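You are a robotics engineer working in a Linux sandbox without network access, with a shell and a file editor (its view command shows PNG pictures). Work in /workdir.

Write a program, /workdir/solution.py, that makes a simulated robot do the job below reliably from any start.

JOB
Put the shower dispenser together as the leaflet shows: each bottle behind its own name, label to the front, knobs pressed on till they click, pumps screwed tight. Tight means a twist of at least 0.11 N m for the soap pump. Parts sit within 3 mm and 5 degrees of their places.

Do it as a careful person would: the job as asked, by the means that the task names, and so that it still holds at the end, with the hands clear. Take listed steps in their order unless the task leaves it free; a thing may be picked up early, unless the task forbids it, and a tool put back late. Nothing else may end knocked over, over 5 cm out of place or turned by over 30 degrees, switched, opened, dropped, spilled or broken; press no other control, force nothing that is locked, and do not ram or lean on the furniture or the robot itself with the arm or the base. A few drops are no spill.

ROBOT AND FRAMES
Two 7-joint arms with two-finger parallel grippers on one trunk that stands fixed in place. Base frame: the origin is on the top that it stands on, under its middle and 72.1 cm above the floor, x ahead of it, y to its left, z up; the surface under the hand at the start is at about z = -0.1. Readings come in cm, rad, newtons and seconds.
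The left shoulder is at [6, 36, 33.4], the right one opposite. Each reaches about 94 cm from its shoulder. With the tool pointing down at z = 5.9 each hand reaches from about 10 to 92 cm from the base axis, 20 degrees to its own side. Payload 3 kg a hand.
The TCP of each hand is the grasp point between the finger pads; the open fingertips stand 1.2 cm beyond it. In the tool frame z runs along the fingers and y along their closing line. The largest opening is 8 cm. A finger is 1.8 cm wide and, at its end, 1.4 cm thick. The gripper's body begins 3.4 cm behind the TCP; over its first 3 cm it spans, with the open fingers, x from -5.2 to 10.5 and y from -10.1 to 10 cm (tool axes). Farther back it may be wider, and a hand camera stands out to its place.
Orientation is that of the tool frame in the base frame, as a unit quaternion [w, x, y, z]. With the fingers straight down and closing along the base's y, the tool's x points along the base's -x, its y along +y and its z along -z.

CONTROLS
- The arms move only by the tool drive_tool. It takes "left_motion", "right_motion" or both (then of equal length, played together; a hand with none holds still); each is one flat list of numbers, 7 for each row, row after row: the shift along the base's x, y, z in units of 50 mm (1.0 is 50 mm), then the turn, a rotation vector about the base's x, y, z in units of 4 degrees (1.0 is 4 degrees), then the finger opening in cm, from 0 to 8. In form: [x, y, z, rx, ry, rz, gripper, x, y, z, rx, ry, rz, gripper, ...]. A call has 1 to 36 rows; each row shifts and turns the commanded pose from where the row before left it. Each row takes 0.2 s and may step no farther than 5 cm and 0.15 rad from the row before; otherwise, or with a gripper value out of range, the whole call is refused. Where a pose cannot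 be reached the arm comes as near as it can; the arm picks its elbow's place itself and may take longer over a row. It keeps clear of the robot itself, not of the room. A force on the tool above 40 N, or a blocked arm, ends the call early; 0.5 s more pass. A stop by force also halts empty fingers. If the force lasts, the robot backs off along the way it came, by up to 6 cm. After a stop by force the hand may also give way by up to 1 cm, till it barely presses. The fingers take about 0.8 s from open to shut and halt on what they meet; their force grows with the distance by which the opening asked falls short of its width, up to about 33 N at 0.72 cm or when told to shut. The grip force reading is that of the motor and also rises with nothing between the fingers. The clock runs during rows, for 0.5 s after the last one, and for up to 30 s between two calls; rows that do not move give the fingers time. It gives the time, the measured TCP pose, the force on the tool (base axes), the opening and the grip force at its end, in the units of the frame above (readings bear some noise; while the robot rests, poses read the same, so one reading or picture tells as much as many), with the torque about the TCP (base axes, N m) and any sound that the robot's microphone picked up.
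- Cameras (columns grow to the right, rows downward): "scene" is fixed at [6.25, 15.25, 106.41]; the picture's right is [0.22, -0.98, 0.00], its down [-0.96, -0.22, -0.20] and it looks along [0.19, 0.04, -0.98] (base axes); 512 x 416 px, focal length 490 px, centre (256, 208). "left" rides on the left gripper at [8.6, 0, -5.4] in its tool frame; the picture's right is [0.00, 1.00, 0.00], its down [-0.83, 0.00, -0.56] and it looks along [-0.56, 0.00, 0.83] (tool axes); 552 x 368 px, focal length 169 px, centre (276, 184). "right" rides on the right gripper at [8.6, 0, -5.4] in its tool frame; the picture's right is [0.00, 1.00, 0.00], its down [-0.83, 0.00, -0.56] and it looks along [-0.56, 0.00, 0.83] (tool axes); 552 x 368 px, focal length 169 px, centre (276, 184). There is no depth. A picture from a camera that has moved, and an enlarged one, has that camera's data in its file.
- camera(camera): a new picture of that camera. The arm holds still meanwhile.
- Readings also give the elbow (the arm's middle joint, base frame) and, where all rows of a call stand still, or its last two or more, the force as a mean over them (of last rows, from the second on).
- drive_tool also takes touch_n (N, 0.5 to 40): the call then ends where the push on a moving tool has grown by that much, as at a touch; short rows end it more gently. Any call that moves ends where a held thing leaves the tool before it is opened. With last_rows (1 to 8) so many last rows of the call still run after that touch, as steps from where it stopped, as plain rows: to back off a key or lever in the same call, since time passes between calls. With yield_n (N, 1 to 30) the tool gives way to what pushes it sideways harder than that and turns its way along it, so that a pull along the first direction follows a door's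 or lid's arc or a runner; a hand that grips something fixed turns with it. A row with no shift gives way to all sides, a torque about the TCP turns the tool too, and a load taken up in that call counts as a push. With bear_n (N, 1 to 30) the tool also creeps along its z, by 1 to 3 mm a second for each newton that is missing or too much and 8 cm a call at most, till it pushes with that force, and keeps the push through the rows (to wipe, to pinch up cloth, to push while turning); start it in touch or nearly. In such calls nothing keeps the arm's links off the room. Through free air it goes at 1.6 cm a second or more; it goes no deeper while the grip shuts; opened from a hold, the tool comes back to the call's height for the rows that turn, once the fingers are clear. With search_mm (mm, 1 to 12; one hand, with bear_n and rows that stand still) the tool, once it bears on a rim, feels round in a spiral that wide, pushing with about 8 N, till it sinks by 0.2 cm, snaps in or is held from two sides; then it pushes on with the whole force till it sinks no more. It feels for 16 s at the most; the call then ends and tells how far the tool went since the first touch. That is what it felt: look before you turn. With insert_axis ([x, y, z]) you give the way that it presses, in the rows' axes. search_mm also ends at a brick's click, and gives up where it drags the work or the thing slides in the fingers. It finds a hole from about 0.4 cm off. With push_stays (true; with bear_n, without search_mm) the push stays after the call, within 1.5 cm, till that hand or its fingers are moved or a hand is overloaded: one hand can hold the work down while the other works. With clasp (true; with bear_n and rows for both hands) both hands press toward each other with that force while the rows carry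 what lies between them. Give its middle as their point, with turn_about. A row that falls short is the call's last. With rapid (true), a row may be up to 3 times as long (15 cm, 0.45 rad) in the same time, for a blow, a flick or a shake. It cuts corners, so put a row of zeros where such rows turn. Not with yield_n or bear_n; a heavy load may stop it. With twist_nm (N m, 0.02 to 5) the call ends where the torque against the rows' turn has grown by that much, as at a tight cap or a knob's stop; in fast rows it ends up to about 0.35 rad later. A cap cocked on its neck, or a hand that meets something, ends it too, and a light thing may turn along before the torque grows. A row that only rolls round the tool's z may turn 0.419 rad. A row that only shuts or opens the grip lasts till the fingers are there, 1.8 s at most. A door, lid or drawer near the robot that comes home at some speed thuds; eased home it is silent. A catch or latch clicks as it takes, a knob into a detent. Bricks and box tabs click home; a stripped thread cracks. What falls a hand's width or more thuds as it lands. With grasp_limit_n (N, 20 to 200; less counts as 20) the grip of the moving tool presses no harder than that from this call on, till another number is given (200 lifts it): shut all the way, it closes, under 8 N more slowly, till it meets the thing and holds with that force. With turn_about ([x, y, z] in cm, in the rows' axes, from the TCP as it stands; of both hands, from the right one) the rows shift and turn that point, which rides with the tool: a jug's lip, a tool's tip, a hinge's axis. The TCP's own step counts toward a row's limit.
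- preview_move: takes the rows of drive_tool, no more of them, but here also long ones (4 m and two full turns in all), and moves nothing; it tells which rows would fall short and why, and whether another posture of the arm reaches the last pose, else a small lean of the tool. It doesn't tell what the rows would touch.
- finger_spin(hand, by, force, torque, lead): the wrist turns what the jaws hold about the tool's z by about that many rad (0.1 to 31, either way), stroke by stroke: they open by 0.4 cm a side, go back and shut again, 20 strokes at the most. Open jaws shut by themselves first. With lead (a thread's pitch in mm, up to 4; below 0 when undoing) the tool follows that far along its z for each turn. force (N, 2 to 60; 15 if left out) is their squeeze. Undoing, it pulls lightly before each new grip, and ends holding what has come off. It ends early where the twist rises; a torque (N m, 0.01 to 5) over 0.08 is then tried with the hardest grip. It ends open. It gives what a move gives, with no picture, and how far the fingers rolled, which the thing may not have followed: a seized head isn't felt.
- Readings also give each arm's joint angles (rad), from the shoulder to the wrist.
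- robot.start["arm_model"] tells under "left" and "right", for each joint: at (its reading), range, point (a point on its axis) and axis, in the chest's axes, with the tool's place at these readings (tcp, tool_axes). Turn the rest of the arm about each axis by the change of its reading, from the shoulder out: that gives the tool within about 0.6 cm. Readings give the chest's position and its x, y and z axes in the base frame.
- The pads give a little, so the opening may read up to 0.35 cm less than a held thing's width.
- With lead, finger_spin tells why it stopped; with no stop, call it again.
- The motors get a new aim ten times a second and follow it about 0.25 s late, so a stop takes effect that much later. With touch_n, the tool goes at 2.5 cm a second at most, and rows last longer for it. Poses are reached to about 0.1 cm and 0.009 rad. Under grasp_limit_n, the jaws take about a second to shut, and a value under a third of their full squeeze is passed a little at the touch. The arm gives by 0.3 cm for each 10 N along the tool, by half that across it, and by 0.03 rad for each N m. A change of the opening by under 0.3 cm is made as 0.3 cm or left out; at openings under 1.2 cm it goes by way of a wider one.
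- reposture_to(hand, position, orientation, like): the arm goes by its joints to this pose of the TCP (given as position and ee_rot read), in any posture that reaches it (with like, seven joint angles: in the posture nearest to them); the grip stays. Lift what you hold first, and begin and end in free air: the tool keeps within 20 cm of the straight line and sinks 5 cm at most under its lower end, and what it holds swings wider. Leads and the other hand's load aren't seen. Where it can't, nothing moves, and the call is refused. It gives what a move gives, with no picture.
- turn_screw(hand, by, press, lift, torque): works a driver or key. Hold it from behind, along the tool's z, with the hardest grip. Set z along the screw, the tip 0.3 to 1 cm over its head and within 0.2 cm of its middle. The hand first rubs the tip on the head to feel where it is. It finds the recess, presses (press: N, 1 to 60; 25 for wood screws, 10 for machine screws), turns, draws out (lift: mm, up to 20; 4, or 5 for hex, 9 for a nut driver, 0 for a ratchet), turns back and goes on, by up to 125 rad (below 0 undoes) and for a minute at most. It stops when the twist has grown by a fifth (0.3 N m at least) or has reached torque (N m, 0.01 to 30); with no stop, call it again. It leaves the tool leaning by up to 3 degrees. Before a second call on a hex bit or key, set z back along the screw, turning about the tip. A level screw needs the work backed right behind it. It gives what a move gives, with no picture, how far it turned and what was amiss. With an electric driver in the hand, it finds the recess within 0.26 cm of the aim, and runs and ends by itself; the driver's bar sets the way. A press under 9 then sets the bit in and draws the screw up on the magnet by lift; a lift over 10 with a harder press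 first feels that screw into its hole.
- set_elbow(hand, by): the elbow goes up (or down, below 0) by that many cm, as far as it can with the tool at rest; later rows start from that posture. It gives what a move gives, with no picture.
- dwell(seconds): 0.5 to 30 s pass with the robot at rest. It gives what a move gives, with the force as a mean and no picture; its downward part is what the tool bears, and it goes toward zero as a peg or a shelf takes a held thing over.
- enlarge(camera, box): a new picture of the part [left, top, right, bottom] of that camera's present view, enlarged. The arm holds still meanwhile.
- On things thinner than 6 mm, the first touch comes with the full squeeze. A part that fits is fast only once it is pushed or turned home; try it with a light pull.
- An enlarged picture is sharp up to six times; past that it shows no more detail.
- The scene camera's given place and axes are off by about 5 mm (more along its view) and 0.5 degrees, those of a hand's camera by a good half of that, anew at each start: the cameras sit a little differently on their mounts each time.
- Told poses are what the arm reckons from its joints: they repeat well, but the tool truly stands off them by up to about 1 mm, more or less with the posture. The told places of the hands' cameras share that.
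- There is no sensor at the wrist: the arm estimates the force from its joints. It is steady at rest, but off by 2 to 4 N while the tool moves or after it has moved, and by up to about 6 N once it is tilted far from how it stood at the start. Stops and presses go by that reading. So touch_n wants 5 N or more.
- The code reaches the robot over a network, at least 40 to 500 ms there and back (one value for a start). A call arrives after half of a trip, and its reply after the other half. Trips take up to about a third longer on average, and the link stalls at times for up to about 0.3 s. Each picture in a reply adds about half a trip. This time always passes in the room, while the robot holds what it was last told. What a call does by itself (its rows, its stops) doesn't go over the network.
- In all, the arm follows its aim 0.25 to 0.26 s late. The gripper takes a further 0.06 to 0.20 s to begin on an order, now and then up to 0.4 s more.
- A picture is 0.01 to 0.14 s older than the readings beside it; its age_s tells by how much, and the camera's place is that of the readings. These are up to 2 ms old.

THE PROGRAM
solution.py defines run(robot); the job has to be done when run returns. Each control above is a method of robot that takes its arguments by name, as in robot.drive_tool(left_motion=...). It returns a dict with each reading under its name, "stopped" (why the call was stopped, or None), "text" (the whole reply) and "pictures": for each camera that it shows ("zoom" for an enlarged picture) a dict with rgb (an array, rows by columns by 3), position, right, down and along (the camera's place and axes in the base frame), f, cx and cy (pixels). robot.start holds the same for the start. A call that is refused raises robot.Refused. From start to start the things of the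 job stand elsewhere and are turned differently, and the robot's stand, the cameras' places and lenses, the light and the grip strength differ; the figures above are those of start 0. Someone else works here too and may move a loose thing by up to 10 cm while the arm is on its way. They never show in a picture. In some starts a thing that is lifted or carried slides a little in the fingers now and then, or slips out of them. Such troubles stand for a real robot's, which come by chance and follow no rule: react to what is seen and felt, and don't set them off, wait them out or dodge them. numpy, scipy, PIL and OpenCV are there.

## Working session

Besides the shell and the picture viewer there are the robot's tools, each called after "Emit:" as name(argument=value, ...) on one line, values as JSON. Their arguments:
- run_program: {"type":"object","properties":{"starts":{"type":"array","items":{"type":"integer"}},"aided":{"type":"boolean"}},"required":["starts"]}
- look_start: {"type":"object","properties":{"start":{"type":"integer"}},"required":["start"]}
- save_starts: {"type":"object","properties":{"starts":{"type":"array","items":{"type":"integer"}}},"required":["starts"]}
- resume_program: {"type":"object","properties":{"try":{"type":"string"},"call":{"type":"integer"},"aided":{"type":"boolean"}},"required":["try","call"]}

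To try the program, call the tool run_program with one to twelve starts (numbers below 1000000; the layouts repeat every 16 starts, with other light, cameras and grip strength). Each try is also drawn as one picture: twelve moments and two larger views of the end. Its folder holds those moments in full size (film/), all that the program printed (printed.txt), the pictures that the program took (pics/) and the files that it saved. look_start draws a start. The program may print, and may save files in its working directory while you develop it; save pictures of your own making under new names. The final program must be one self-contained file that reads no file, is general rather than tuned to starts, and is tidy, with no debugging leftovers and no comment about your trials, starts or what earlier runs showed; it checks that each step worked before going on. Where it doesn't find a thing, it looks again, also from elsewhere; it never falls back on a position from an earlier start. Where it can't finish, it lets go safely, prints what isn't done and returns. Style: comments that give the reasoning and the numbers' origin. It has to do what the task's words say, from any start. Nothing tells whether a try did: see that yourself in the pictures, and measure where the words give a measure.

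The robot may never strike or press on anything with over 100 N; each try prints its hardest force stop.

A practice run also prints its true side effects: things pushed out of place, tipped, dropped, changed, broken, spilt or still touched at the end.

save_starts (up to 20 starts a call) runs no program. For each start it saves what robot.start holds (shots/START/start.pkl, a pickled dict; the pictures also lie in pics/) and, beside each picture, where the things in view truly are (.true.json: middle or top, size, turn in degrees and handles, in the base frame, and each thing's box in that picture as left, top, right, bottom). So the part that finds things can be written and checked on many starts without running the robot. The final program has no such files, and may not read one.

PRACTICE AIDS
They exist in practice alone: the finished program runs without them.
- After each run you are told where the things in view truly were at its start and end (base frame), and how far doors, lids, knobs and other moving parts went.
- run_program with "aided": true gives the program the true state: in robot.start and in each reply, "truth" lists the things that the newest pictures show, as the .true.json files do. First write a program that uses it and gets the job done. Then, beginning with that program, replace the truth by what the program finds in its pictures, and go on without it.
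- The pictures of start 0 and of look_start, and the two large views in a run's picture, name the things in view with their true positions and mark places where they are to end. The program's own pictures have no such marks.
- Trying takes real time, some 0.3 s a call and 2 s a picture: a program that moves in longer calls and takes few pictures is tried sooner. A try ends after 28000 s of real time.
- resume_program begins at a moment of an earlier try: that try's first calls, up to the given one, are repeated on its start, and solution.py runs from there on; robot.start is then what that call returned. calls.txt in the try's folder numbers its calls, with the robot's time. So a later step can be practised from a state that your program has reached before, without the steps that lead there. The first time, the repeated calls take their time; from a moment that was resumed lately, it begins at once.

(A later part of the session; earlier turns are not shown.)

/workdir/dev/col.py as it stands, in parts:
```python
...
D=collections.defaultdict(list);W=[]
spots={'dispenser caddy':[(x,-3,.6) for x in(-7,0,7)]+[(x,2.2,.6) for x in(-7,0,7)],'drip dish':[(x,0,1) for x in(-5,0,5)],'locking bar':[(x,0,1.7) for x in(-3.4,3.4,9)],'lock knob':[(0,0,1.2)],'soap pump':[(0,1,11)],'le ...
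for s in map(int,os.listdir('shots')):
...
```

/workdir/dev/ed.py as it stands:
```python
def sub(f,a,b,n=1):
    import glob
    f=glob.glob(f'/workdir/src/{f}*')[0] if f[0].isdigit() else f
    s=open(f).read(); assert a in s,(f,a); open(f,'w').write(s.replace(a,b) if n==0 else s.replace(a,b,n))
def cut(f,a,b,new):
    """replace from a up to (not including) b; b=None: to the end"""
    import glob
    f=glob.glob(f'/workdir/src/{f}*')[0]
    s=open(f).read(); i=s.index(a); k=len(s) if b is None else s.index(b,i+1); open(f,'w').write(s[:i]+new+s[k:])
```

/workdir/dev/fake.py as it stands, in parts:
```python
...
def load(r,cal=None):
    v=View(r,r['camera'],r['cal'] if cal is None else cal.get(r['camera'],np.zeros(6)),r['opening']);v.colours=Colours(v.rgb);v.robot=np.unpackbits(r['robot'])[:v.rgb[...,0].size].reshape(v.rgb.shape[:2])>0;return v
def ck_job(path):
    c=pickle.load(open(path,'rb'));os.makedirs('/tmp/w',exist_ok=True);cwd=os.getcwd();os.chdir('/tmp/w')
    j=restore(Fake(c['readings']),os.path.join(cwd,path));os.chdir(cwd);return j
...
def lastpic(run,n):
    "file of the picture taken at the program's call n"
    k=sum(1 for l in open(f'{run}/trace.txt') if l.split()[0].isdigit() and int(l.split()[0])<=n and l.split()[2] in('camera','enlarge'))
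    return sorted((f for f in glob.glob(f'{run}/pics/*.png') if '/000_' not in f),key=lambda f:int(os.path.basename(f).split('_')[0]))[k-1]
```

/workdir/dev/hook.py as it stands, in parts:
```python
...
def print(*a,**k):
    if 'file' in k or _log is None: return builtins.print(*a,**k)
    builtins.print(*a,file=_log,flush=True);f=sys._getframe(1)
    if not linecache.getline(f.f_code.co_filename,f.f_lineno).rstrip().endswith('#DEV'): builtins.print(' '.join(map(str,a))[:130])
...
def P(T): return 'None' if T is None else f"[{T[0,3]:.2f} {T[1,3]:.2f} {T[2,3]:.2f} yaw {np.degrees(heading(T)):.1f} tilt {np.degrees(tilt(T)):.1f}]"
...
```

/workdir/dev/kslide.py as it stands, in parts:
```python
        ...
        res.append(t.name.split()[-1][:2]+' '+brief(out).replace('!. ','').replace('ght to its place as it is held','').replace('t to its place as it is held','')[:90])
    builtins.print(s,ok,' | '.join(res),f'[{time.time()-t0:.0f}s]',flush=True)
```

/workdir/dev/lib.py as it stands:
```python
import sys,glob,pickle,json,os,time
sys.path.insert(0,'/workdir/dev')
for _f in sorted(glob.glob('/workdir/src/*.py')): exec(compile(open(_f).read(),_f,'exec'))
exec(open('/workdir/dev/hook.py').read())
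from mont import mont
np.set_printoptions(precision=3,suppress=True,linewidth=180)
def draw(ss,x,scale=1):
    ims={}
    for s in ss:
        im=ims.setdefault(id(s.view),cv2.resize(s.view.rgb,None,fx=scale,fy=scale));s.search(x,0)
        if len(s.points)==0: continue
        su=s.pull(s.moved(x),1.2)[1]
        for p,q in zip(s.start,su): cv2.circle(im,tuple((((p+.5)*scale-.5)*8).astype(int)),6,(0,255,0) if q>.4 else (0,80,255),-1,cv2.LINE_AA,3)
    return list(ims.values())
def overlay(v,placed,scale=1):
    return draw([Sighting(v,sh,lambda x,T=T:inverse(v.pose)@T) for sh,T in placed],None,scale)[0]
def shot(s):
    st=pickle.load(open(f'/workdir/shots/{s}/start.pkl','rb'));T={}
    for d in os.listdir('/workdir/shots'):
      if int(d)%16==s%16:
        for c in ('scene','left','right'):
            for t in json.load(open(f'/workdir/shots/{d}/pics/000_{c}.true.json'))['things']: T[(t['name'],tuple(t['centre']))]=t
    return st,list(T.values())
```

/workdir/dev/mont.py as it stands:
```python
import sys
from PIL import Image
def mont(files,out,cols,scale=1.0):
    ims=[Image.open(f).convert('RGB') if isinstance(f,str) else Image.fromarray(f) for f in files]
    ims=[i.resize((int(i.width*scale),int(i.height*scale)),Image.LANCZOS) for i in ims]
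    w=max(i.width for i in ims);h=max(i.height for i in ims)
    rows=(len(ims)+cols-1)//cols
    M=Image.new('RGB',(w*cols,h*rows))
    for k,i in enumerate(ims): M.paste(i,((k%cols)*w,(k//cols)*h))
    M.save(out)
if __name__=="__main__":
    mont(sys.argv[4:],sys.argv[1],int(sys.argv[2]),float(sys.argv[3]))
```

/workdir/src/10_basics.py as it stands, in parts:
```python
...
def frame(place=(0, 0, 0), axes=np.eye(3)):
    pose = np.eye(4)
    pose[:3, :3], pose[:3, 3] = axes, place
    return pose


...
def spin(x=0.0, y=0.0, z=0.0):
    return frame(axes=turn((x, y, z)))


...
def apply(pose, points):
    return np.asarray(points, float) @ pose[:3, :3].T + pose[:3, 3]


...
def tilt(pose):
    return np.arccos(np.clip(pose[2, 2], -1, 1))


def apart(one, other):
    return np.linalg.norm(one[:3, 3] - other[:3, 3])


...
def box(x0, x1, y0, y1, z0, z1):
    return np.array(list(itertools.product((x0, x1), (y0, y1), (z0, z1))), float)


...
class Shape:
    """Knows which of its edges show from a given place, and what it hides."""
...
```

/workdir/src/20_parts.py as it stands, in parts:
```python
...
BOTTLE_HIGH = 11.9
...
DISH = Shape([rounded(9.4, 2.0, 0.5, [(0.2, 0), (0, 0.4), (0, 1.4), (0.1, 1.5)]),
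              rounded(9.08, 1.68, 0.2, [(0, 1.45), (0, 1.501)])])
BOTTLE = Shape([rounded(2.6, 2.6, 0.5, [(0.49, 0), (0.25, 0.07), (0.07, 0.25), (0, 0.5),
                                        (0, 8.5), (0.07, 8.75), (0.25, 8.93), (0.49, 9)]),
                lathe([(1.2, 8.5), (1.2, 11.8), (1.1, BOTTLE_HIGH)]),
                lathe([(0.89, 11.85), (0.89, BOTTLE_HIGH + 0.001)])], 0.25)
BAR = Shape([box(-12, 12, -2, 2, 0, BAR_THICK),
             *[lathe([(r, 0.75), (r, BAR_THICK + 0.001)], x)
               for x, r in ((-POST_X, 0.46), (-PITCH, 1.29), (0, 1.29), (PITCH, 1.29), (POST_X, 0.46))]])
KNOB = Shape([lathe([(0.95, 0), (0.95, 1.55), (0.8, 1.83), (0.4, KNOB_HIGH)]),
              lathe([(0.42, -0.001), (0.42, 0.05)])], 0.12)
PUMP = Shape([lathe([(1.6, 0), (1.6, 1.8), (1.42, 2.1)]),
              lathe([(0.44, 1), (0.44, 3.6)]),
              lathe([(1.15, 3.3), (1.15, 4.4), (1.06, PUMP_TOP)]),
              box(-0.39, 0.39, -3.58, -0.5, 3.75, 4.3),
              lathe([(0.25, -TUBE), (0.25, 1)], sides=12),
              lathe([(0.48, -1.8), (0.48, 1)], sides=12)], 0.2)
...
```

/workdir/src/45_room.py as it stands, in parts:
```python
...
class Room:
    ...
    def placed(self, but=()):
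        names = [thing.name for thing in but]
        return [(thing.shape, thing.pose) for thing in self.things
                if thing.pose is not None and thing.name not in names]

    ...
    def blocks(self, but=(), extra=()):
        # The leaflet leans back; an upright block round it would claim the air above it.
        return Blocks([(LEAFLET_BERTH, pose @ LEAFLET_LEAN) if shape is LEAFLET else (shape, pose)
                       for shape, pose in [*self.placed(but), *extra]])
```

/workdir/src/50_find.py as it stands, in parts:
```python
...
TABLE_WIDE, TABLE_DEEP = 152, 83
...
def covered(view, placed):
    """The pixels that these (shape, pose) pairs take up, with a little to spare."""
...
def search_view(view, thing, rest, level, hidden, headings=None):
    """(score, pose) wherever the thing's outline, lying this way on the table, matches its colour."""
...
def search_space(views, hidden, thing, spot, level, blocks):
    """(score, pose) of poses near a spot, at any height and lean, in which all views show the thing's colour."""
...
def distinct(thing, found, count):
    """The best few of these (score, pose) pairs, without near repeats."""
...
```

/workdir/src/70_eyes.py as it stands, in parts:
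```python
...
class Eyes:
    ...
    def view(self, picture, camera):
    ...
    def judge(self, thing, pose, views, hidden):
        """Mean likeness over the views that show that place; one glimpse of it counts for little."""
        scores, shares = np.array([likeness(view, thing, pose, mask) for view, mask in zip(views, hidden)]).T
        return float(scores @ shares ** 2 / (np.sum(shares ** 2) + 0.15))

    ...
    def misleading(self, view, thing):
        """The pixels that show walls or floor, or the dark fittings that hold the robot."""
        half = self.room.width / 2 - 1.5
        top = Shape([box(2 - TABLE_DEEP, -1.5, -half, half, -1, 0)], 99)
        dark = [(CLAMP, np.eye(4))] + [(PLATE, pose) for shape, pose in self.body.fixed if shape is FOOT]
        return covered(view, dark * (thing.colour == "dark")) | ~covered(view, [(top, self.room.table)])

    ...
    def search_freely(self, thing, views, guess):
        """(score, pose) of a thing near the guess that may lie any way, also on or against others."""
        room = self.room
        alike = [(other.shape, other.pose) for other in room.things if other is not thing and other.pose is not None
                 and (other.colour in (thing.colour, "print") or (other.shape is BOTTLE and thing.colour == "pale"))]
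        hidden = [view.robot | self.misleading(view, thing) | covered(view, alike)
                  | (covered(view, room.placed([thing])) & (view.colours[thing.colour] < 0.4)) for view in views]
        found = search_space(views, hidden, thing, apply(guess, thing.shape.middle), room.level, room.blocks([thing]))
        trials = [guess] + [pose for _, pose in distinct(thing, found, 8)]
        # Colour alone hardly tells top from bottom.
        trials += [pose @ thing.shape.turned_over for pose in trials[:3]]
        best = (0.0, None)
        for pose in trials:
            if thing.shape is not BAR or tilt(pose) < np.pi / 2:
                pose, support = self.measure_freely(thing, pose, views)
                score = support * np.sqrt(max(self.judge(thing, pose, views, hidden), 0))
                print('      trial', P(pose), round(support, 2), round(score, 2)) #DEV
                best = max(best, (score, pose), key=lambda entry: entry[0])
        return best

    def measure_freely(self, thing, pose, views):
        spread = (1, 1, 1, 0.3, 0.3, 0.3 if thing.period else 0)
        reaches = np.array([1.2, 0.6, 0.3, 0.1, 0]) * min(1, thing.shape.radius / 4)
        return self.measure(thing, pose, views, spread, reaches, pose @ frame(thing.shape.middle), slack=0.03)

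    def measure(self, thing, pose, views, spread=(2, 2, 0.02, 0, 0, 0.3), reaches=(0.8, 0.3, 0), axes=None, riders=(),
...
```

View /tmp/m.png

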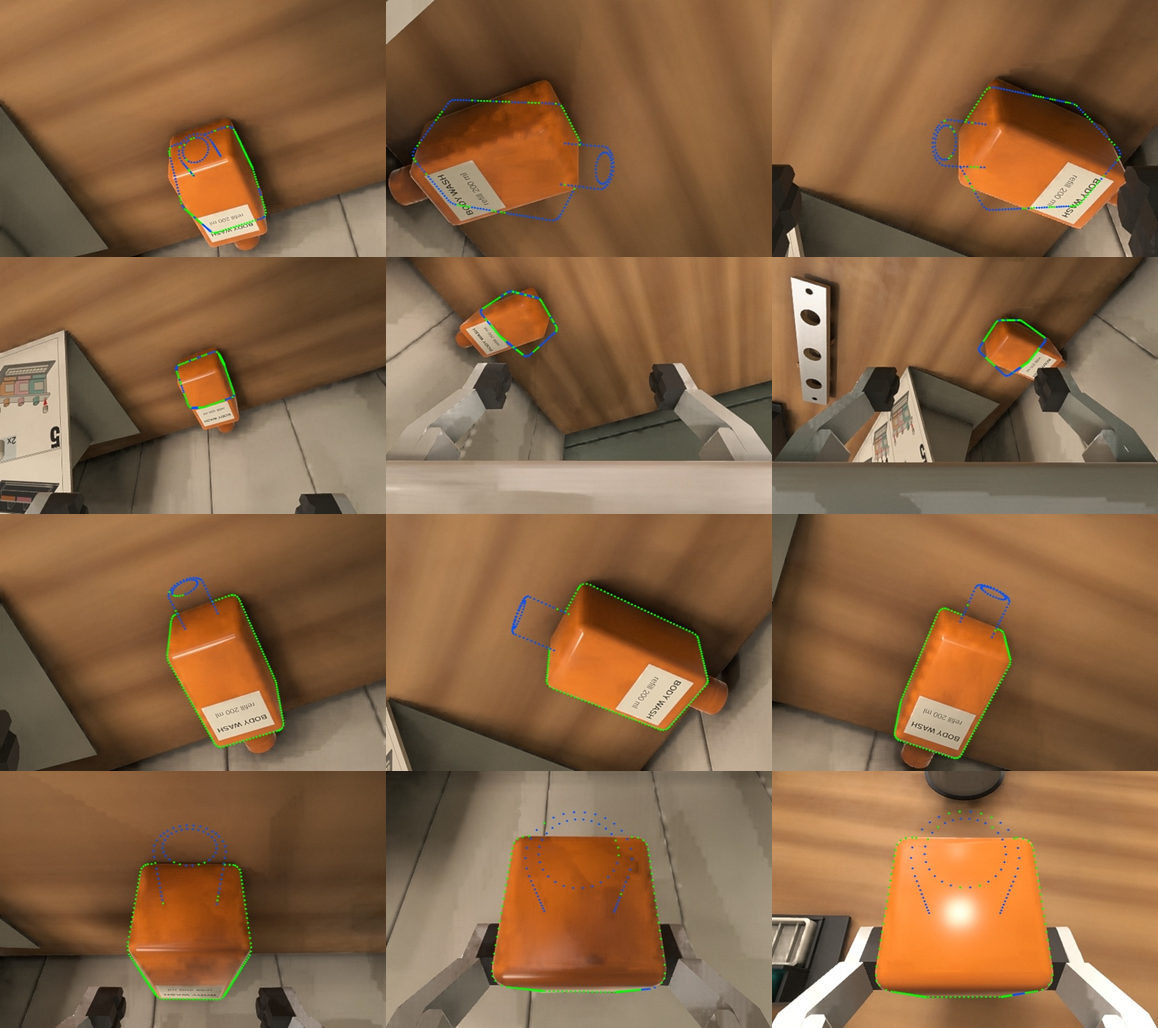

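```bash
cd /workdir && ls dev/*.py | tr '\n' ' '; grep -l "ex_" dev/*.py; ls runs/*/ex_*.pkl | wc -l; grep -n "turned_over" src/*.py; sed -n 95,166p src/10_basics.py; cat src/20_parts.py
```

```text
dev/ba.py dev/base.py dev/col.py dev/dims.py dev/ed.py dev/fake.py dev/final_v1.py dev/hook.py dev/kck.py dev/kfall.py dev/kin.py dev/knobs.py dev/kslide.py dev/lib.py dev/maps.py dev/meas.py dev/mont.py dev/plan.py dev/r0.py dev/r1.py dev/r2.py dev/r3.py dev/r4.py dev/r5.py dev/room.py dev/t.py dev/t1.py dev/t10.py dev/t11.py dev/t12.py dev/t13.py dev/t14.py dev/t15.py dev/t16.py dev/t17.py dev/t2.py dev/t3.py dev/t4.py dev/t5.py dev/t6.py dev/t8.py dev/t9.py dev/tab.py dev/t16.py
dev/t2.py
235
src/10_basics.py:122:        self.turned_over = frame(self.middle) @ spin(x=np.pi) @ frame(-self.middle)
src/70_eyes.py:170:        trials += [pose @ thing.shape.turned_over for pose in trials[:3]]
src/75_survey.py:132:                pose = eyes.measure_freely(part, pose @ DISH.turned_over, views)[0]
    return np.array(list(itertools.product((x0, x1), (y0, y1), (z0, z1))), float)


def lathe(profile, x=0.0, y=0.0, sides=28):
    """A round solid, from (radius, height) pairs."""
    angles = np.arange(sides) * 2 * np.pi / sides
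    return np.array([(x + r * np.cos(a), y + r * np.sin(a), z) for r, z in profile for a in angles])


def rounded(half_x, half_y, radius, profile):
    """A block with round corners, from (inset, height) pairs."""
    points = []
    for quarter, (sx, sy) in enumerate(((1, 1), (-1, 1), (-1, -1), (1, -1))):
        for a in (quarter + np.linspace(0, 1, 4)) * np.pi / 2:
            points += [(sx * (half_x - radius) + (radius - inset) * np.cos(a),
                        sy * (half_y - radius) + (radius - inset) * np.sin(a), z) for inset, z in profile]
    return np.array(points)


class Shape:
    """Knows which of its edges show from a given place, and what it hides."""

    def __init__(self, solids, spacing=0.4):
        self.solids = solids
        self.corners = np.vstack(solids)
        self.middle = (self.corners.min(0) + self.corners.max(0)) / 2
        self.radius = np.linalg.norm(self.corners - self.middle, axis=1).max()
        self.turned_over = frame(self.middle) @ spin(x=np.pi) @ frame(-self.middle)
        self.planes, ends, shares, faces, weights = [], [], [], [], []
        first = 0
        for solid in solids:
            hull = ConvexHull(solid)
            self.planes.append(np.unique(hull.equations.round(5), axis=0).astype(np.float32))
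            for i, (triangle, beside) in enumerate(zip(hull.simplices, hull.neighbors)):
                for k, j in enumerate(beside):
                    normals = hull.equations[[i, j], :3]
                    if j < i or normals[0] @ normals[1] > 0.99999:
                        continue
                    a, b = np.delete(triangle, k)
                    length = np.linalg.norm(solid[a] - solid[b])
                    count = max(1, round(length / spacing))
                    ends += [(first + a, first + b)] * count
                    shares += list((np.arange(count) + 0.5) / count)
                    faces += [normals] * count
                    weights += [length / count / spacing] * count
            first += len(solid)
        self.ends, self.shares = np.array(ends), np.array(shares)[:, None]
        a, b = self.corners[self.ends.T]
        self.points, self.tangents = a + (b - a) * self.shares, unit(b - a)
        self.faces, self.weights = np.array(faces), np.array(weights)
        self.sharp = np.sum(self.faces[:, 0] * self.faces[:, 1], 1) < 0.5

    def hides(self, eye, points, skin=0.012):
        """Which sight lines from the eye to the points pass through the shape, deeper than skin."""
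        hidden = np.zeros(len(points), bool)
        rays = (points - eye).astype(np.float32)
        for planes in self.planes:
            outside = (planes[:, :3] @ eye + planes[:, 3] + skin).astype(np.float32)
            rate = rays @ planes[:, :3].T + np.float32(1e-9)
            crossing = -outside / rate
            enter = np.where(rate < 0, crossing, 0).max(1, initial=0)
            leave = np.where(rate > 0, crossing, 1).min(1, initial=1)
            hidden |= enter < leave
        return hidden

    def edges_from(self, eye):
        """Indices of the edge points on an outline or on a sharp crease."""
        facing = np.einsum("nkj,nj->nk", self.faces, eye - self.points) > 0
        shown = np.flatnonzero((facing[:, 0] != facing[:, 1]) | (facing.all(1) & self.sharp))
        return shown[~self.hides(eye, self.points[shown])]


# ---------------------------------------------------------------------------
# The parts. Sizes (cm) are measured from calibrated close-up pictures.
# A part's origin is under its middle, x runs along it and -y is its front.
# ---------------------------------------------------------------------------

FLOOR = 0.8                 # of the caddy's pockets
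ROW_Y = 2.25                # the line of pockets and posts
PITCH = 6.8                 # from pocket to pocket
POST_X = 10.8
SHOULDER = 9.8              # of the seated bottles: the bar lies on it
BAR_THICK = 0.8
BAR_REST = 0.9              # height of the wooden rest that the bar comes on
BOTTLE_HIGH = 11.9
KNOB_HIGH = 2.0
FINGERTIP = 1.2             # beyond the grasp point
DISH_Y = -2.85
RIB_PITCH = 1.58            # of the ribs in the dish
RACK_HIGH = 9.4             # the pumps' collars stand on the rack's top
PUMP_TOP = 4.5              # above the collar's lower rim, which is the pump's origin
TUBE = 8.8                  # below it
THREAD_TOP = 11.5           # height of the collar's rim in the caddy where the thread takes it
LEAD = 0.3                  # of the thread, per turn
THREAD = 4 * np.pi          # it is two turns long, so the nozzle ends as it was set on

CADDY = Shape([
    box(-12, 12, -5.55, 5.55, 0, 0.55),
    box(-9.8, 9.8, -0.77, -0.43, 0.3, 4.1),
    box(-9.8, 9.8, 4.95, 5.25, 0.3, 4.75),
    box(-9.7, 9.7, -5.15, -4.95, 0.3, 1.0),
    *[solid for s in (1, -1) for solid in (
        box(s * 2.7, s * 4.1, -0.5, 5.0, 0.3, 3.45),
        box(s * 9.5, s * 9.79, -0.5, 5.0, 0.3, 3.45),
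        box(s * 9.5, s * 9.69, -5.0, -0.6, 0.3, 1.0),
        lathe([(0.6, 0.3), (0.6, 9.7)], s * POST_X, ROW_Y, 20),
        lathe([(0.4, 9), (0.4, 11.65), (0.26, 11.95)], s * POST_X, ROW_Y, 20))]], 0.5)
# Openings are drawn as thin lids, which gives their rims as edges.
DISH = Shape([rounded(9.4, 2.0, 0.5, [(0.2, 0), (0, 0.4), (0, 1.4), (0.1, 1.5)]),
              rounded(9.08, 1.68, 0.2, [(0, 1.45), (0, 1.501)])])
BOTTLE = Shape([rounded(2.6, 2.6, 0.5, [(0.49, 0), (0.25, 0.07), (0.07, 0.25), (0, 0.5),
                                        (0, 8.5), (0.07, 8.75), (0.25, 8.93), (0.49, 9)]),
                lathe([(1.2, 8.5), (1.2, 11.8), (1.1, BOTTLE_HIGH)]),
                lathe([(0.89, 11.85), (0.89, BOTTLE_HIGH + 0.001)])], 0.25)
BAR = Shape([box(-12, 12, -2, 2, 0, BAR_THICK),
             *[lathe([(r, 0.75), (r, BAR_THICK + 0.001)], x)
               for x, r in ((-POST_X, 0.46), (-PITCH, 1.29), (0, 1.29), (PITCH, 1.29), (POST_X, 0.46))]])
KNOB = Shape([lathe([(0.95, 0), (0.95, 1.55), (0.8, 1.83), (0.4, KNOB_HIGH)]),
              lathe([(0.42, -0.001), (0.42, 0.05)])], 0.12)
PUMP = Shape([lathe([(1.6, 0), (1.6, 1.8), (1.42, 2.1)]),
              lathe([(0.44, 1), (0.44, 3.6)]),
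              lathe([(1.15, 3.3), (1.15, 4.4), (1.06, PUMP_TOP)]),
              box(-0.39, 0.39, -3.58, -0.5, 3.75, 4.3),
              lathe([(0.25, -TUBE), (0.25, 1)], sides=12),
              lathe([(0.48, -1.8), (0.48, 1)], sides=12)], 0.2)
NOZZLE = Shape(PUMP.solids[3:4], 0.2)
RACK_HOLES = [(x, 0, RACK_HIGH) for x in (-7, 0, 7)]
RACK = Shape([box(-10.5, 10.5, -2.1, 2.1, 8.5, RACK_HIGH),
              box(-10.49, -9.5, -2.09, 2.09, 0, 9), box(9.5, 10.49, -2.09, 2.09, 0, 9),
              *[lathe([(0.58, z - 0.05), (0.58, z + 0.001)], x) for x, _, z in RACK_HOLES]], 0.4)
LEAFLET_LEAN = shift(0, -9.65, 0.15) @ spin(x=rad(-30))
LEAFLET = Shape([apply(LEAFLET_LEAN, box(-21, 21, 0, 0.2, 0, 30.4))], 1.5)
LEAFLET_BERTH = Shape([box(-23, 23, -0.8, 2, 0, 32)], 30)      # it is only seen from afar, so it gets more room

# One finger, from its pad's face (y = 0) outward, in tool axes: dark pad, metal tip, shank.
FINGER = Shape([np.array([(s * x, y, z) for s in (1, -1) for x, y, z in corners]) for corners in (
    ((0.88, 0, -0.54), (1.09, 0.83, -0.71), (0.88, 0, 0.8), (0.7, 0, 1.11), (0.4, 0, 1.21),
     (1.09, 0.83, 0.74), (0.85, 0.83, 1.0)),
    ((1.08, 0.8, -0.7), (1.08, 1.29, -0.7), (1.08, 0.8, 0.74), (1.08, 1.29, 0.64), (0.85, 1.25, 0.95)),
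    ((1.07, 0.69, -0.72), (1.07, 1.43, -0.72), (1.07, 1.85, -2.6), (1.07, 2.6, -2.6),
     (1.07, 1.85, -3.7), (1.07, 2.6, -3.7)))], 0.08)
PALM = Shape([box(-2.2, 2.2, -30, 30, -9, -3.55)], 9)
```

```bash
cd /workdir && cat dev/t16.py; cat dev/hook.py | head -70; ls runs/*/ex_*.pkl | cut -d/ -f2 | uniq -c | tr '\n' ' '; cat dev/par.sh
```

```text
from fake import *
import lib;lib.show=lambda *a:None;lib.print=lambda *a,**k:None
for f in sorted(glob.glob('../runs/03[2-5]*/ex_*.pkl')):
    n=f.split('_')[-1][:-4];d=os.path.dirname(f)
    if 'start28' in f and n not in('77','171'): continue
    try: j=ck_job(f'{d}/ck_x{n}.pkl')
    except Exception as e: continue
    i,guess,vs=pickle.load(open(f,'rb'));vs=[load(v) for v in vs];part=j.kit.parts[i]
    L=open(d+'/log.txt').read().split('\n');k=[i for i,l in enumerate(L) if l.startswith(f'checkpoint x{n} ')][0]
    ex=[l for l in L[k:] if l.startswith('examined')][0]
    t=float(ex.split('tilt ')[1][:-1]) if 'tilt' in ex else 99
    if t>25: continue
    s,pose=j.eyes.search_freely(part,vs,guess)
    pose,free=j.eyes.measure_freely(part,pose,vs)
    usual=shift(*pose[:2,3],j.room.level)@spin(z=heading(pose))@part.rests[0]
    u,flat=j.eyes.measure(part,usual,vs,(1,1,0.02,0,0,0.3 if part.period else 0),(0.6,.3,0.1,0),slack=0.03)
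    builtins.print(d[8:],n,part.name,P(pose),round(free,2),'|',P(u),round(flat,2),round(np.abs(apply(u,part.shape.corners)-apply(pose,part.shape.corners)).max(),2),flush=True)
# ---- development hooks (never in the final file)
import pickle, time, sys
np.set_printoptions(precision=2,suppress=True,linewidth=200)
import builtins,linecache
_log=open('log.txt','w') if __name__ not in('lib','__main__') else None
def print(*a,**k):
    if 'file' in k or _log is None: return builtins.print(*a,**k)
    builtins.print(*a,file=_log,flush=True);f=sys._getframe(1)
    if not linecache.getline(f.f_code.co_filename,f.f_lineno).rstrip().endswith('#DEV'): builtins.print(' '.join(map(str,a))[:130])
def dump(name,obj): pickle.dump(obj,open(name,'wb'))
def raw(v): return dict(rgb=v.rgb,f=v.f,cx=v.centre[0]+.5,cy=v.centre[1]+.5,position=v.told[:3,3],right=v.told[:3,0],down=v.told[:3,1],along=v.told[:3,2],camera=v.camera,opening=v.opening,robot=np.packbits(v.robot),cal=v.mount_error.copy())
def P(T): return 'None' if T is None else f"[{T[0,3]:.2f} {T[1,3]:.2f} {T[2,3]:.2f} yaw {np.degrees(heading(T)):.1f} tilt {np.degrees(tilt(T)):.1f}]"
class Proxy:
    """counts calls; keeps the first start on resume"""
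    def __init__(s,robot,start=None,n=0):
        s._r=robot; s.start=start or robot.start; s.Refused=robot.Refused; s.n=n; s.seen={}; s.last={}; s.log=open('trace.txt','w')
    def __getattr__(s,k):
        def f(**a):
            s.n+=1
            try: r=getattr(s._r,k)(**a)
            except s.Refused as e:
                s.n-=1;print('   ',s.n,k,s.last.get(a.get('hand','')+'_joint angles'),'REFUSED',e,{x:np.round(v,2).tolist() if isinstance(v,list) else v for x,v in a.items() if 'motion' not in x and x!='orientation'},file=s.log,flush=True); raise
            h=a.get('hand') or ('left' if 'left_motion' in a else 'right')
            b={x:(np.round(np.reshape(v,(-1,7)).sum(0)[:6]*[5,5,5,4,4,4],2).tolist(),len(v)//7,v[-1]) if 'motion' in x else np.round(v,2).tolist() if isinstance(v,list) else v for x,v in a.items() if x not in('orientation',)}
            rest=' | '.join(l for l in r['text'].split('\n') if not l.startswith(('left_','right_','chest','t:','truth','stops so far','head pan','left joints allow','right joints allow')))[:400] if k not in('camera','enlarge') else ''
            print(s.n,r.get('t'),k,b,'->',r.get(h+'_position'),'F',r.get(h+'_ft_force'),'M',r.get(h+'_ft_torque'),'w',r.get(h+'_gripper_width'),r.get(h+'_grasp_force'),rest,file=s.log,flush=True)
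            for t in r.get('truth') or []:
                old=s.seen.setdefault(t['name'],[]);c=np.array(t['centre'])
                if not any(np.linalg.norm(c-o[0])<.35 and abs(t.get('tilt',0)-o[1])<4 for o in old):
                    old.append((c,t.get('tilt',0)))
                    if not any(s.last.get(x+'_grasp_force',0)>8 and np.linalg.norm(c-s.last[x+'_position'])<9 for x in HANDS) or 'heard' in r['text']: print('   TRUTH',t['name'],t['centre'],t['yaw'],t.get('tilt'),file=s.log,flush=True)
            s.last.update(r)
            return r
        return f
def checkpoint(j,name):
    if not hasattr(j,'eyes'): j.eyes=j
    ts=j.room.things
    dump(f'ck_{name}.pkl',dict(n=j.robot.n,start={k:v for k,v in j.robot.start.items() if k!='truth'},cal=j.eyes.mount_error,asked=j.body.asked,trail=j.body.trail,readings={k:v for k,v in j.body.readings.items() if k not in('pictures','truth')},
        things=[{k:([ts.index(b) for b in v] if k=='bearers' else v) for k,v in vars(t).items() if k in('pose','seats','fitted','bearers','seat','done','clicked','doubts','width','turned','clues','last_pose','askew','fallen')} for t in ts],
        room={k:v for k,v in vars(j.room).items() if k!='things'},load={h:l and (ts.index(l[0]),l[1]) for h,l in j.body.load.items()}))
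    print('checkpoint',name,'call',j.robot.n) #DEV
def restore(robot,path):
    c=pickle.load(open(path,'rb'));j=Job(Proxy(robot,c['start'],c['n']));ts=j.room.things
    for t,d in zip(ts,c['things']):
        for k,v in d.items():
            if k=='facing': t.clues=np.array([1.,0,0,0])*v; t.done=d.get('seat') is not None
            elif k=='last_seen': t.last_pose=None if v is None else frame(v-t.shape.middle)
            elif k!='width': setattr(t,k,[ts[i] for i in v] if k=='bearers' else v)
    vars(j.room).update(c['room']);j.body.asked=c['asked'];j.body.catches=sum(k.clicked for k in j.kit.knobs);j.body.trail=c.get('trail',j.body.trail);j.body.readings.update(c['readings']);j.body.readings.update(robot.start)
    for h in HANDS:
        j.eyes.mount_error[h][:]=c['cal'][h];l=c['load'][h];j.body.load[h]=l and (ts[l[0]],l[1])
    return j
_n=[0]
def show(v,placed,tag,room=None):
    im=v.rgb.copy()
    for sh,T in placed:
        s=Sighting(v,sh,lambda x:inverse(v.pose)@T,[p for p in room.placed() if p[1] is not T] if room else ());s.search(None,0)
        if len(s.points)==0: continue
        for p,q in zip(s.start,s.pull(s.moved(None),max(1,.025*s.px_per_cm))[1]): cv2.circle(im,tuple((p*8).astype(int)),7,(0,255,0) if q>.4 else (0,80,255),-1,cv2.LINE_AA,3)
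    _n[0]+=1;cv2.imwrite(f'v{_n[0]:03d}_{tag}.jpg',im[...,::-1])
      2 030_start7       1 031_start10       2 031_start11       1 031_start14       1 031_start4       1 031_start7      16 032_start0       9 032_start12      36 032_start13      68 032_start2       4 032_start3       3 032_start4      10 032_start8       2 032_start9       2 033_start20       3 033_start22       2 033_start25       2 035_start24       5 035_start28       3 035_start39       6 035_start42       2 039_start103       1 039_start104       1 039_start105       1 039_start108       1 039_start109       3 039_start111       2 041_start112       2 041_start116       5 041_start117       1 041_start124       1 043_start1003       2 043_start1005       2 043_start1009       2 043_start1010       1 044_start1010       5 044_start1012       1 044_start1014       1 044_start1016      22 044_start1022 #!/bin/bash
# par.sh script opts -- items : splits the items over two processes
export OMP_NUM_THREADS=1 OPENBLAS_NUM_THREADS=1
cmd=(); while [ "$1" != "--" ]; do cmd+=("$1"); shift; done; shift
a=();b=();i=0; for x in "$@"; do if (( i++ % 2 )); then b+=($x); else a+=($x); fi; done
timeout 570 python "${cmd[@]}" "${a[@]}" > /tmp/a.txt 2>&1 & timeout 570 python "${cmd[@]}" "${b[@]}" > /tmp/b.txt 2>&1; wait; cat /tmp/a.txt /tmp/b.txt
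```

```bash
cd /workdir/dev && cat > exb.py <<'EOF'
"benchmark of search_freely on saved examinations: python exb.py tag files"
from fake import *
import lib,re;lib.show=lambda *a:None;lib.print=lambda *a,**k:None
def truth(d,n,part,guess):
    key=part.name if part.shape not in(KNOB,PUMP) else 'lock knob' if part.shape is KNOB else 'soap pump'
    L=[]
    for l in open(d+'/trace.txt'):
        w=l.split()
        if w and w[0].isdigit() and int(w[0])>n: break
        m=re.match(r'\s+TRUTH (.*) (\[.*\]) (\S+) (\S+)',l)
        if m and m[1]==key: L.append((np.array(eval(m[2])),eval(m[4]) or 0))
    if not L: return None
    if part.shape in(KNOB,PUMP):
        g=apply(guess,part.shape.middle);near=[t for t in L if np.linalg.norm((t[0]-g)[:2])<6]
        return near[-1] if near else L[-1]
    return L[-1]
for f in sys.argv[1:]:
    n=int(f.split('_')[-1][:-4]);d=os.path.dirname(f)
    try: j=ck_job(f'{d}/ck_x{n}.pkl')
    except Exception as e: continue
    i,guess,vs=pickle.load(open(f,'rb'));vs=[load(v) for v in vs];part=j.kit.parts[i]
    t=truth(d,n,part,guess)
    if t is None or len(vs)<2: continue
    t0=time.time();s,pose=j.eyes.search_freely(part,vs,guess)
    there=np.linalg.norm((t[0]-apply(guess,part.shape.middle))[:2])
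    if pose is None: pose=guess
    c=apply(pose,part.shape.corners);err=np.linalg.norm(((c.min(0)+c.max(0))/2-t[0]));err=min(err,np.linalg.norm(apply(pose,part.shape.middle)-t[0]));dt=abs(np.degrees(tilt(pose))-t[1])
    if part.shape in(DISH,BAR): dt=min(dt,abs(180-np.degrees(tilt(pose))-t[1]))
    good=err<1.2 and dt<12
    builtins.print(d[8:],n,part.name.replace(' ','_'),f'there {there:.0f} score {s:.2f} err {err:.1f} dt {dt:.0f} tilt {t[1]}',('OK' if good else 'FALSE') if s>.45 else 'weak' if good else 'MISS' if there<7 else 'none',f'{time.time()-t0:.0f}s',flush=True)
EOF
export OMP_NUM_THREADS=1 OPENBLAS_NUM_THREADS=1
ls ../runs/*/ex_*.pkl | grep -v "032_start2/\|032_start13/" > /tmp/ex.txt; ls ../runs/032_start2/ex_*.pkl ../runs/032_start13/ex_*.pkl | awk 'NR%6==0' >> /tmp/ex.txt; wc -l /tmp/ex.txt; time ./par.sh exb.py -- $(cat /tmp/ex.txt) > /tmp/exb0.txt; awk '{print $(NF-1)}' /tmp/exb0.txt | sort | uniq -c; grep -v "OK\|none" /tmp/exb0.txt | sort
```

```text
148 /tmp/ex.txt
     18 FALSE
     15 MISS
     83 OK
     32 none
032_start0 491 second_pump there 3 score 0.20 err 3.9 dt 29 tilt 64 MISS 2s
032_start0 583 second_pump there 3 score 0.23 err 7.6 dt 20 tilt 64 MISS 2s
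032_start0 662 second_pump there 3 score 0.22 err 8.0 dt 22 tilt 64 MISS 2s
032_start0 741 second_pump there 3 score 0.23 err 7.5 dt 19 tilt 64 MISS 2s
032_start0 820 second_pump there 3 score 0.21 err 7.4 dt 16 tilt 64 MISS 2s
032_start12 430 second_knob there 0 score 0.06 err 17.3 dt 74 tilt 1 MISS 1s
032_start12 534 second_knob there 0 score 0.64 err 6.2 dt 0 tilt 1 FALSE 1s
032_start4 597 third_pump there 2 score 0.69 err 1.5 dt 1 tilt 0 FALSE 2s
032_start8 477 second_knob there 0 score 0.74 err 2.5 dt 3 tilt 91 FALSE 1s
032_start8 729 second_pump there 0 score 0.10 err 10.5 dt 62 tilt 0 MISS 1s
032_start9 127 drip_dish there 5 score 0.66 err 7.0 dt 11 tilt 2 FALSE 2s
032_start9 78 drip_dish there 2 score 0.73 err 1.7 dt 1 tilt 0 FALSE 2s
033_start22 225 shampoo_bottle there 0 score 0.64 err 3.4 dt 0 tilt 90 FALSE 1s
033_start25 140 shampoo_bottle there 1 score 0.70 err 3.3 dt 2 tilt 2 FALSE 1s
035_start24 321 second_knob there 2 score 0.51 err 0.1 dt 28 tilt 0 FALSE 1s
035_start39 157 drip_dish there 0 score 0.65 err 3.6 dt 1 tilt 0 FALSE 2s
035_start42 237 shampoo_bottle there 0 score 0.62 err 3.4 dt 1 tilt 89 FALSE 1s
041_start112 139 drip_dish there 5 score 0.56 err 16.3 dt 7 tilt 1 FALSE 2s
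041_start117 227 drip_dish there 0 score 0.71 err 2.5 dt 0 tilt 90 FALSE 2s
043_start1005 122 drip_dish there 5 score 0.74 err 16.5 dt 1 tilt 1 FALSE 2s
043_start1010 439 drip_dish there 0 score 0.71 err 1.7 dt 0 tilt 0 FALSE 2s
044_start1014 184 drip_dish there 0 score 0.72 err 1.7 dt 1 tilt 1 FALSE 2s
044_start1022 273 shampoo_bottle there 0 score 0.77 err 3.3 dt 0 tilt 90 FALSE 2s
044_start1022 553 body_wash_bottle there 0 score 0.77 err 3.3 dt 0 tilt 90 FALSE 2s
044_start1022 623 body_wash_bottle there 5 score 0.23 err 2.1 dt 59 tilt 90 MISS 2s
044_start1022 662 body_wash_bottle there 2 score 0.34 err 1.3 dt 6 tilt 90 MISS 2s
044_start1022 686 body_wash_bottle there 4 score 0.31 err 2.6 dt 52 tilt 90 MISS 2s
044_start1022 705 body_wash_bottle there 5 score 0.33 err 2.8 dt 57 tilt 90 MISS 2s
044_start1022 722 body_wash_bottle there 5 score 0.35 err 2.2 dt 51 tilt 90 MISS 2s
044_start1022 747 body_wash_bottle there 5 score 0.27 err 2.2 dt 59 tilt 90 MISS 2s
044_start1022 789 body_wash_bottle there 3 score 0.30 err 2.6 dt 53 tilt 90 MISS 2s
044_start1022 811 body_wash_bottle there 3 score 0.48 err 2.9 dt 1 tilt 90 FALSE 2s
044_start1022 969 body_wash_bottle there 4 score 0.29 err 1.6 dt 6 tilt 90 MISS 2s
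real	2m31.984s
user	4m52.924s
sys	0m2.912s
```

```bash
cd /workdir/dev && python - <<'EOF'
from ed import *
sub('10','''        self.turned_over = frame(self.middle) @ spin(x=np.pi) @ frame(-self.middle)
''','''        pivot = (solids[0].min(0) + solids[0].max(0)) / 2
        self.turned_over = frame(pivot) @ spin(x=np.pi) @ frame(-pivot)     # this leaves its main solid in place
''')
cut('70','        hidden = [view.robot | self.misleading(view, thing) | covered(view, alike)','    def measure_freely','''        hidden = [view.robot | self.misleading(view, thing) | covered(view, alike)
                  | (covered(view, room.placed([thing])) & (view.colours[thing.colour] < 0.4)) for view in views]

        def best_of(poses):
            rated = []
            for pose in poses:
                pose, support = self.measure_freely(thing, pose, views)
                rated.append((support * np.sqrt(max(self.judge(thing, pose, views, hidden), 0)), pose))
                print('      trial', P(pose), round(support, 2), round(rated[-1][0], 2)) #DEV
            return sorted(rated, key=lambda entry: -entry[0])[:4]

        found = search_space(views, hidden, thing, apply(guess, thing.shape.middle), room.level, room.blocks([thing]))
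        flat = [entry for rest in thing.rests for view, mask in zip(views, hidden)
                for entry in search_view(view, thing, rest, room.level, mask) if apart(entry[1], guess) < 15]
        found = best_of([guess] + [pose for _, pose in distinct(thing, found, 8) + distinct(thing, flat, 3)])
        # Colour and outline hardly tell top from bottom. The bar is the same either way up.
        poses = [pose @ way_up for _, pose in found for way_up in (np.eye(4), thing.shape.turned_over)]
        return best_of(pose for pose in poses if thing.shape is not BAR or tilt(pose) <= np.pi / 2)[0]

''')
sub('70','''        """The pixels that show walls or floor, or the dark fittings that hold the robot."""
        half = self.room.width / 2 - 1.5
        top = Shape([box(2 - TABLE_DEEP, -1.5, -half, half, -1, 0)], 99)
''','''        """The pixels that show walls or floor, or the dark fittings that hold the robot."""
        inset, high = (0, BOTTLE_HIGH) if thing.shape is BOTTLE else (1.5, 0)      # no wall has a bottle's colour
        half = self.room.width / 2 - inset
        top = Shape([box(2 - TABLE_DEEP, -inset, -half, half, -1, high)], 99)
''')
EOF
export OMP_NUM_THREADS=1 OPENBLAS_NUM_THREADS=1
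./par.sh exb.py -- $(cat /tmp/ex.txt) > /tmp/exb1.txt; cat > cmp.py <<'EOF'
import sys
A,B=({tuple(l.split()[:3]):l.split()[3:] for l in open(f)} for f in sys.argv[1:3])
for k in sorted(A):
    a,b=A[k],B.get(k)
    if b is None: print(k,'missing');continue
    sa,sb=float(a[3]),float(b[3])
    if max(sa,sb)>.4 and (abs(sa-sb)>.04 or abs(float(a[5])-float(b[5]))>.5 or abs(float(a[7])-float(b[7]))>10 or .4<sb<.56): print(*k,'|',*a[1:11:2],a[10],'|',*b[3:9:2],b[10],b[11])
EOF
python cmp.py /tmp/exb0.txt /tmp/exb1.txt
```

```text
035_start24 321 second_knob | 2 0.51 0.1 28 0 FALSE | 0.72 0.2 1 OK 2s
039_start103 343 first_knob | 1 0.61 0.1 10 88 OK | 0.73 0.0 1 OK 2s
041_start117 177 drip_dish | 1 0.52 0.1 1 90 OK | 0.54 0.1 2 OK 3s
043_start1010 67 third_pump | 0 0.48 0.1 0 0 OK | 0.48 0.1 0 OK 3s
044_start1010 67 third_pump | 0 0.49 0.1 0 0 OK | 0.49 0.1 0 OK 3s
044_start1022 1037 body_wash_bottle | 0 0.72 0.2 0 90 OK | 0.76 0.2 0 OK 3s
044_start1022 593 body_wash_bottle | 7 0.21 2.7 27 90 none | 0.67 0.1 0 OK 3s
044_start1022 605 body_wash_bottle | 11 0.38 2.0 47 90 none | 0.63 0.1 1 OK 3s
044_start1022 623 body_wash_bottle | 5 0.23 2.1 59 90 MISS | 0.68 0.1 0 OK 3s
044_start1022 662 body_wash_bottle | 2 0.34 1.3 6 90 MISS | 0.69 0.1 0 OK 3s
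044_start1022 686 body_wash_bottle | 4 0.31 2.6 52 90 MISS | 0.68 0.1 0 OK 3s
044_start1022 705 body_wash_bottle | 5 0.33 2.8 57 90 MISS | 0.68 0.1 0 OK 3s
044_start1022 722 body_wash_bottle | 5 0.35 2.2 51 90 MISS | 0.69 0.1 0 OK 3s
044_start1022 747 body_wash_bottle | 5 0.27 2.2 59 90 MISS | 0.68 0.1 0 OK 3s
044_start1022 759 body_wash_bottle | 11 0.32 2.6 37 90 none | 0.62 0.1 1 OK 3s
044_start1022 789 body_wash_bottle | 3 0.30 2.6 53 90 MISS | 0.69 0.1 0 OK 3s
044_start1022 811 body_wash_bottle | 3 0.48 2.9 1 90 FALSE | 0.69 0.1 0 OK 3s
044_start1022 969 body_wash_bottle | 4 0.29 1.6 6 90 MISS | 0.68 0.2 0 OK 3s
044_start1022 982 body_wash_bottle | 8 0.60 0.1 0 90 OK | 0.64 0.1 0 OK 3s
```

```bash
cd /workdir; cat dev/r3.py; cat dev/slips.sh; cat runs/03[13-9]*/printed.txt runs/04*/printed.txt | grep -o "the .* slipped out\|the .* has slid" | sed 's/first \|second \|third \|shampoo \|conditioner \|body wash //' | sort | uniq -c; ls -d runs/03[13-9]* runs/04* | wc -l; grep -l "slipped out" runs/03[13-9]*/printed.txt runs/04*/printed.txt | wc -l; dev/slips.sh runs/04[1-4]* | cut -c1-220 | head -40
```

```text
# practice only: lets parts fall on purpose, to exercise the recovery
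DROPS={0:.0,1:.0,2:.0,3:.3,4:.5,5:1,6:.7,7:.7,8:.5,9:.5}
def run(robot):
    robot=Proxy(robot);j=Job(robot);b=j.body
    rng=np.random.default_rng(int(robot.start['pictures']['scene']['rgb'].sum())%100000+SEED)
    plan={j.kit.parts[i]:rng.choice(['lift','lift','lift','carry']) for i,p in DROPS.items() if rng.uniform()<p}
    call=b.call
    def dropping(control,**a):
        h=a.get('hand') or ('left' if 'left_motion' in a else 'right');l=b.load[h]
        if l and l[0] in plan and l[0].seat is None and control in('drive_tool','reposture_to'):
            w=b.opening(h)+1.2;key=h+'_motion';rows=np.reshape(a.get(key,np.zeros(7)),(-1,7))
            if plan[l[0]]=='lift' and rows[:,2].sum()>1 and 'touch_n' not in a:
                rows[rng.integers(len(rows)):,6]=w;robot.drive_tool(**{key:rows.ravel().tolist()})
            elif control=='reposture_to':
                call(control,**a);robot.drive_tool(**{key:[0,0,0,0,0,0,w]*2})
            else: return call(control,**a)
            print('INDUCED',l[0].name,plan.pop(l[0]),'call',robot.n) #DEV
            robot.dwell(seconds=1);control,a='drive_tool',{key:[0.]*7*3}
        return call(control,**a)
    b.call=dropping;j.ATTEMPTS=6
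    j.insist("looking round",j.survey.begin,lambda:j.room.bar_rest is not None,4)
    for i,p in enumerate(j.kit.parts):
        checkpoint(j,i)
        try:
            if not j.assemble(p):
                j.leave()
                if i<5: break
                if p.pose is None and p in j.kit.pumps: j.kit.pumps.remove(p)
        except Exception:
            import traceback;print(traceback.format_exc()) #DEV
            print('CRASH');j.leave()
    j.leave();print('missing',[p.name for p in j.kit.parts if not p.done])
SEED=0
_print=print
def print(*a,**k):
    if 'file' in k: return builtins.print(*a,**k)
    builtins.print(*a,file=_log,flush=True)
    if a[0] in('missing','CRASH'): builtins.print(*a)
#!/bin/bash
for f in "$@"; do grep -A2 "left the tool" $f/trace.txt | grep -v "^--" | sed -e 's/ F \[.*stopped/ stopped/' -e 's/: the held thing.*heard/ heard/' -e 's/: the held thing.*//' | grep "stopped\|TRUTH" | cut -c1-190 | sed "s|^|${f#runs/} |"; done
      6 the bottle has slid
     23 the bottle slipped out
     17 the drip dish has slid
     16 the drip dish slipped out
      4 the knob has slid
      3 the knob slipped out
      1 the locking bar has slid
      1 the locking bar slipped out
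      5 the pump has slid
90
25
041_start112 65 125.5 drive_tool {'right_motion': ([-4.92, 1.04, -12.14, 0.0, 0.0, 0.0], 17, 0.0)} -> [36.22, 25.47, 11.27] stopped in row 10 (right hand)
041_start112    TRUTH drip dish [39.7, 28.1, 4.0] 78.0 18
041_start112 117 218.3 drive_tool {'right_motion': ([0.0, 0.0, -2.79, 0.0, 0.0, 0.0], 10, 0.0), 'touch_n': 7.0} -> [35.15, 32.61, 4.23] stopped in row 5 (right hand)
041_start116 101 206.7 reposture_to {'hand': 'right', 'position': [34.64, -15.92, 24.44], 'like': [0.91, -0.49, -0.25, 2.79, -0.37, 0.89, -1.12]} -> [38.38, -18.22, 25.62] stopped (right hand)
041_start116    TRUTH drip dish [40.9, -13.5, 4.7] 100.0 6
041_start117 76 166.0 drive_tool {'right_motion': ([0.07, -0.03, -15.45, 0.11, 0.28, 0.15], 7, 0.0), 'touch_n': 12.0} -> [39.85, 21.4, 4.59] stopped in row 7 (right hand)
041_start117    TRUTH drip dish [48.6, 24.1, 0.4] -164.0 0
041_start117 109 228.4 drive_tool {'left_motion': ([0.0, 0.0, 1.67, 0.0, 0.0, 0.0], 1, 0.0), 'touch_n': 12.0} -> [49.1, 22.37, 3.18] stopped in row 1 (left hand)
041_start117 153 317.8 drive_tool {'left_motion': ([-4.75, -1.35, -12.08, 0.0, 0.0, 0.0], 17, 0.0)} -> [25.31, -22.82, 6.99] stopped in row 17 (left hand)
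041_start117    TRUTH drip dish [25.8, -22.7, 2.4] -73.0 90
041_start124 305 522.4 drive_tool {'right_motion': ([0.0, 0.0, 2.43, 0.0, 0.0, 0.0], 2, 0.0), 'touch_n': 12.0} -> [23.5, -45.7, 3.95] stopped in row 2 (right hand)
043_start1003 98 166.7 reposture_to {'hand': 'left', 'position': [57.99, 36.0, 34.0], 'like': [0.0, -0.09, 0.0, 2.15, -0.0, 1.08, -0.0]} -> [57.93, 36.11, 34.0] stopped (left hand)
043_start1003    TRUTH drip dish [58.8, 38.8, 0.0] 11.0 0
043_start1005 96 191.4 drive_tool {'left_motion': ([0.03, 0.98, 12.61, -2.02, -0.24, 0.81], 6, 0.0)} -> [25.28, -17.28, 11.53] stopped in row 3 (left hand)
043_start1005 370 711.6 reposture_to {'hand': 'left', 'position': [53.88, 16.74, 39.33], 'like': [0.24, -0.13, 0.14, 2.06, 0.02, 1.21, -0.78]} -> [54.22, 17.47, 39.16] stopped (left hand)
043_start1005    TRUTH locking bar [55.4, 15.6, -0.4] 121.0 0
043_start1009 49 77.4 drive_tool {'right_motion': ([0.0, 0.0, 1.5, 0.0, 0.0, 0.0], 1, 0.0), 'touch_n': 12.0} -> [20.28, 9.57, 2.64] stopped in row 1 (right hand)
043_start1009 185 311.7 drive_tool {'left_motion': ([0.0, 0.0, 3.1, 0.0, 0.0, 0.0], 2, 0.0), 'touch_n': 12.0} -> [27.51, 64.0, 13.01] stopped in row 2 (left hand)
044_start1016 100 203.0 drive_tool {'left_motion': ([-0.04, -0.01, 12.34, 0.04, -0.16, -0.41], 6, 0.0)} -> [31.38, -18.24, 17.88] stopped in row 6 (left hand)
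044_start1016    TRUTH drip dish [31.1, -18.8, 0.6] 127.0 12
044_start1022 213 377.6 drive_tool {'left_motion': ([-0.05, 0.02, -17.6, -0.13, 0.17, 0.0], 8, 0.0), 'touch_n': 12.0} -> [36.88, -5.66, 19.63] stopped in row 7 (left hand)
044_start1022    TRUTH shampoo bottle [48.7, -15.9, 4.3] -133.0 82
044_start1022 336 591.9 drive_tool {'right_motion': ([-0.04, 0.04, -17.6, 0.07, -0.2, -0.04], 8, 0.0), 'touch_n': 12.0} -> [37.03, -5.87, 28.34] stopped in row 3 (right hand)
044_start1022    TRUTH shampoo bottle [36.9, -5.8, 6.0] -79.0 0
044_start1022 492 855.6 drive_tool {'left_motion': ([-0.07, -0.05, -13.93, -0.17, -0.01, -0.19], 6, 0.0), 'touch_n': 12.0} -> [53.63, 32.78, 26.42] stopped in row 1 (left hand)
044_start1022    TRUTH body wash bottle [56.0, 44.4, 6.6] 62.0 37
044_start1022 574 991.3 drive_tool {'left_motion': ([-0.02, 0.01, -9.63, 0.04, -0.13, -0.4], 5, 0.0), 'touch_n': 12.0} -> [54.08, 34.26, 14.72] stopped in row 5 (left hand)
044_start1022    TRUTH body wash bottle [64.6, 32.5, 2.6] -87.0 90
044_start1022 948 1536.2 drive_tool {'left_motion': ([-0.03, -0.09, -10.63, -1.99, 0.58, 0.28], 16, 0.0)} -> [51.8, 42.51, 8.86] stopped in row 7 (left hand)
044_start1022    TRUTH body wash bottle [54.4, 52.3, 2.4] -172.0 90
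044_start1022 999 1619.3 reposture_to {'hand': 'left', 'position': [52.44, 47.69, 21.68], 'like': [1.51, 0.9, -1.52, 2.48, 0.2, 0.66, -0.24]} -> [52.52, 47.82, 21.46] stopped (left hand)
044_start1022    TRUTH body wash bottle [61.0, 56.3, 3.1] -80.0 89grep: runs/042_start1000/trace.txt: No such file or directory
grep: runs/042_start1001/trace.txt: No such file or directory
grep: runs/042_start1002/trace.txt: No such file or directory
grep: runs/042_start1003/trace.txt: No such file or directory
grep: runs/042_start1004/trace.txt: No such file or directory
grep: runs/042_start1005/trace.txt: No such file or directory
grep: runs/042_start1006/trace.txt: No such file or directory
grep: runs/042_start1007/trace.txt: No such file or directory
grep: runs/042_start1008/trace.txt: No such file or directory
grep: runs/042_start1009/trace.txt: No such file or directory
grep: runs/042_start1010/trace.txt: No such file or directory
grep: runs/042_start1013/trace.txt: No such file or directory
```

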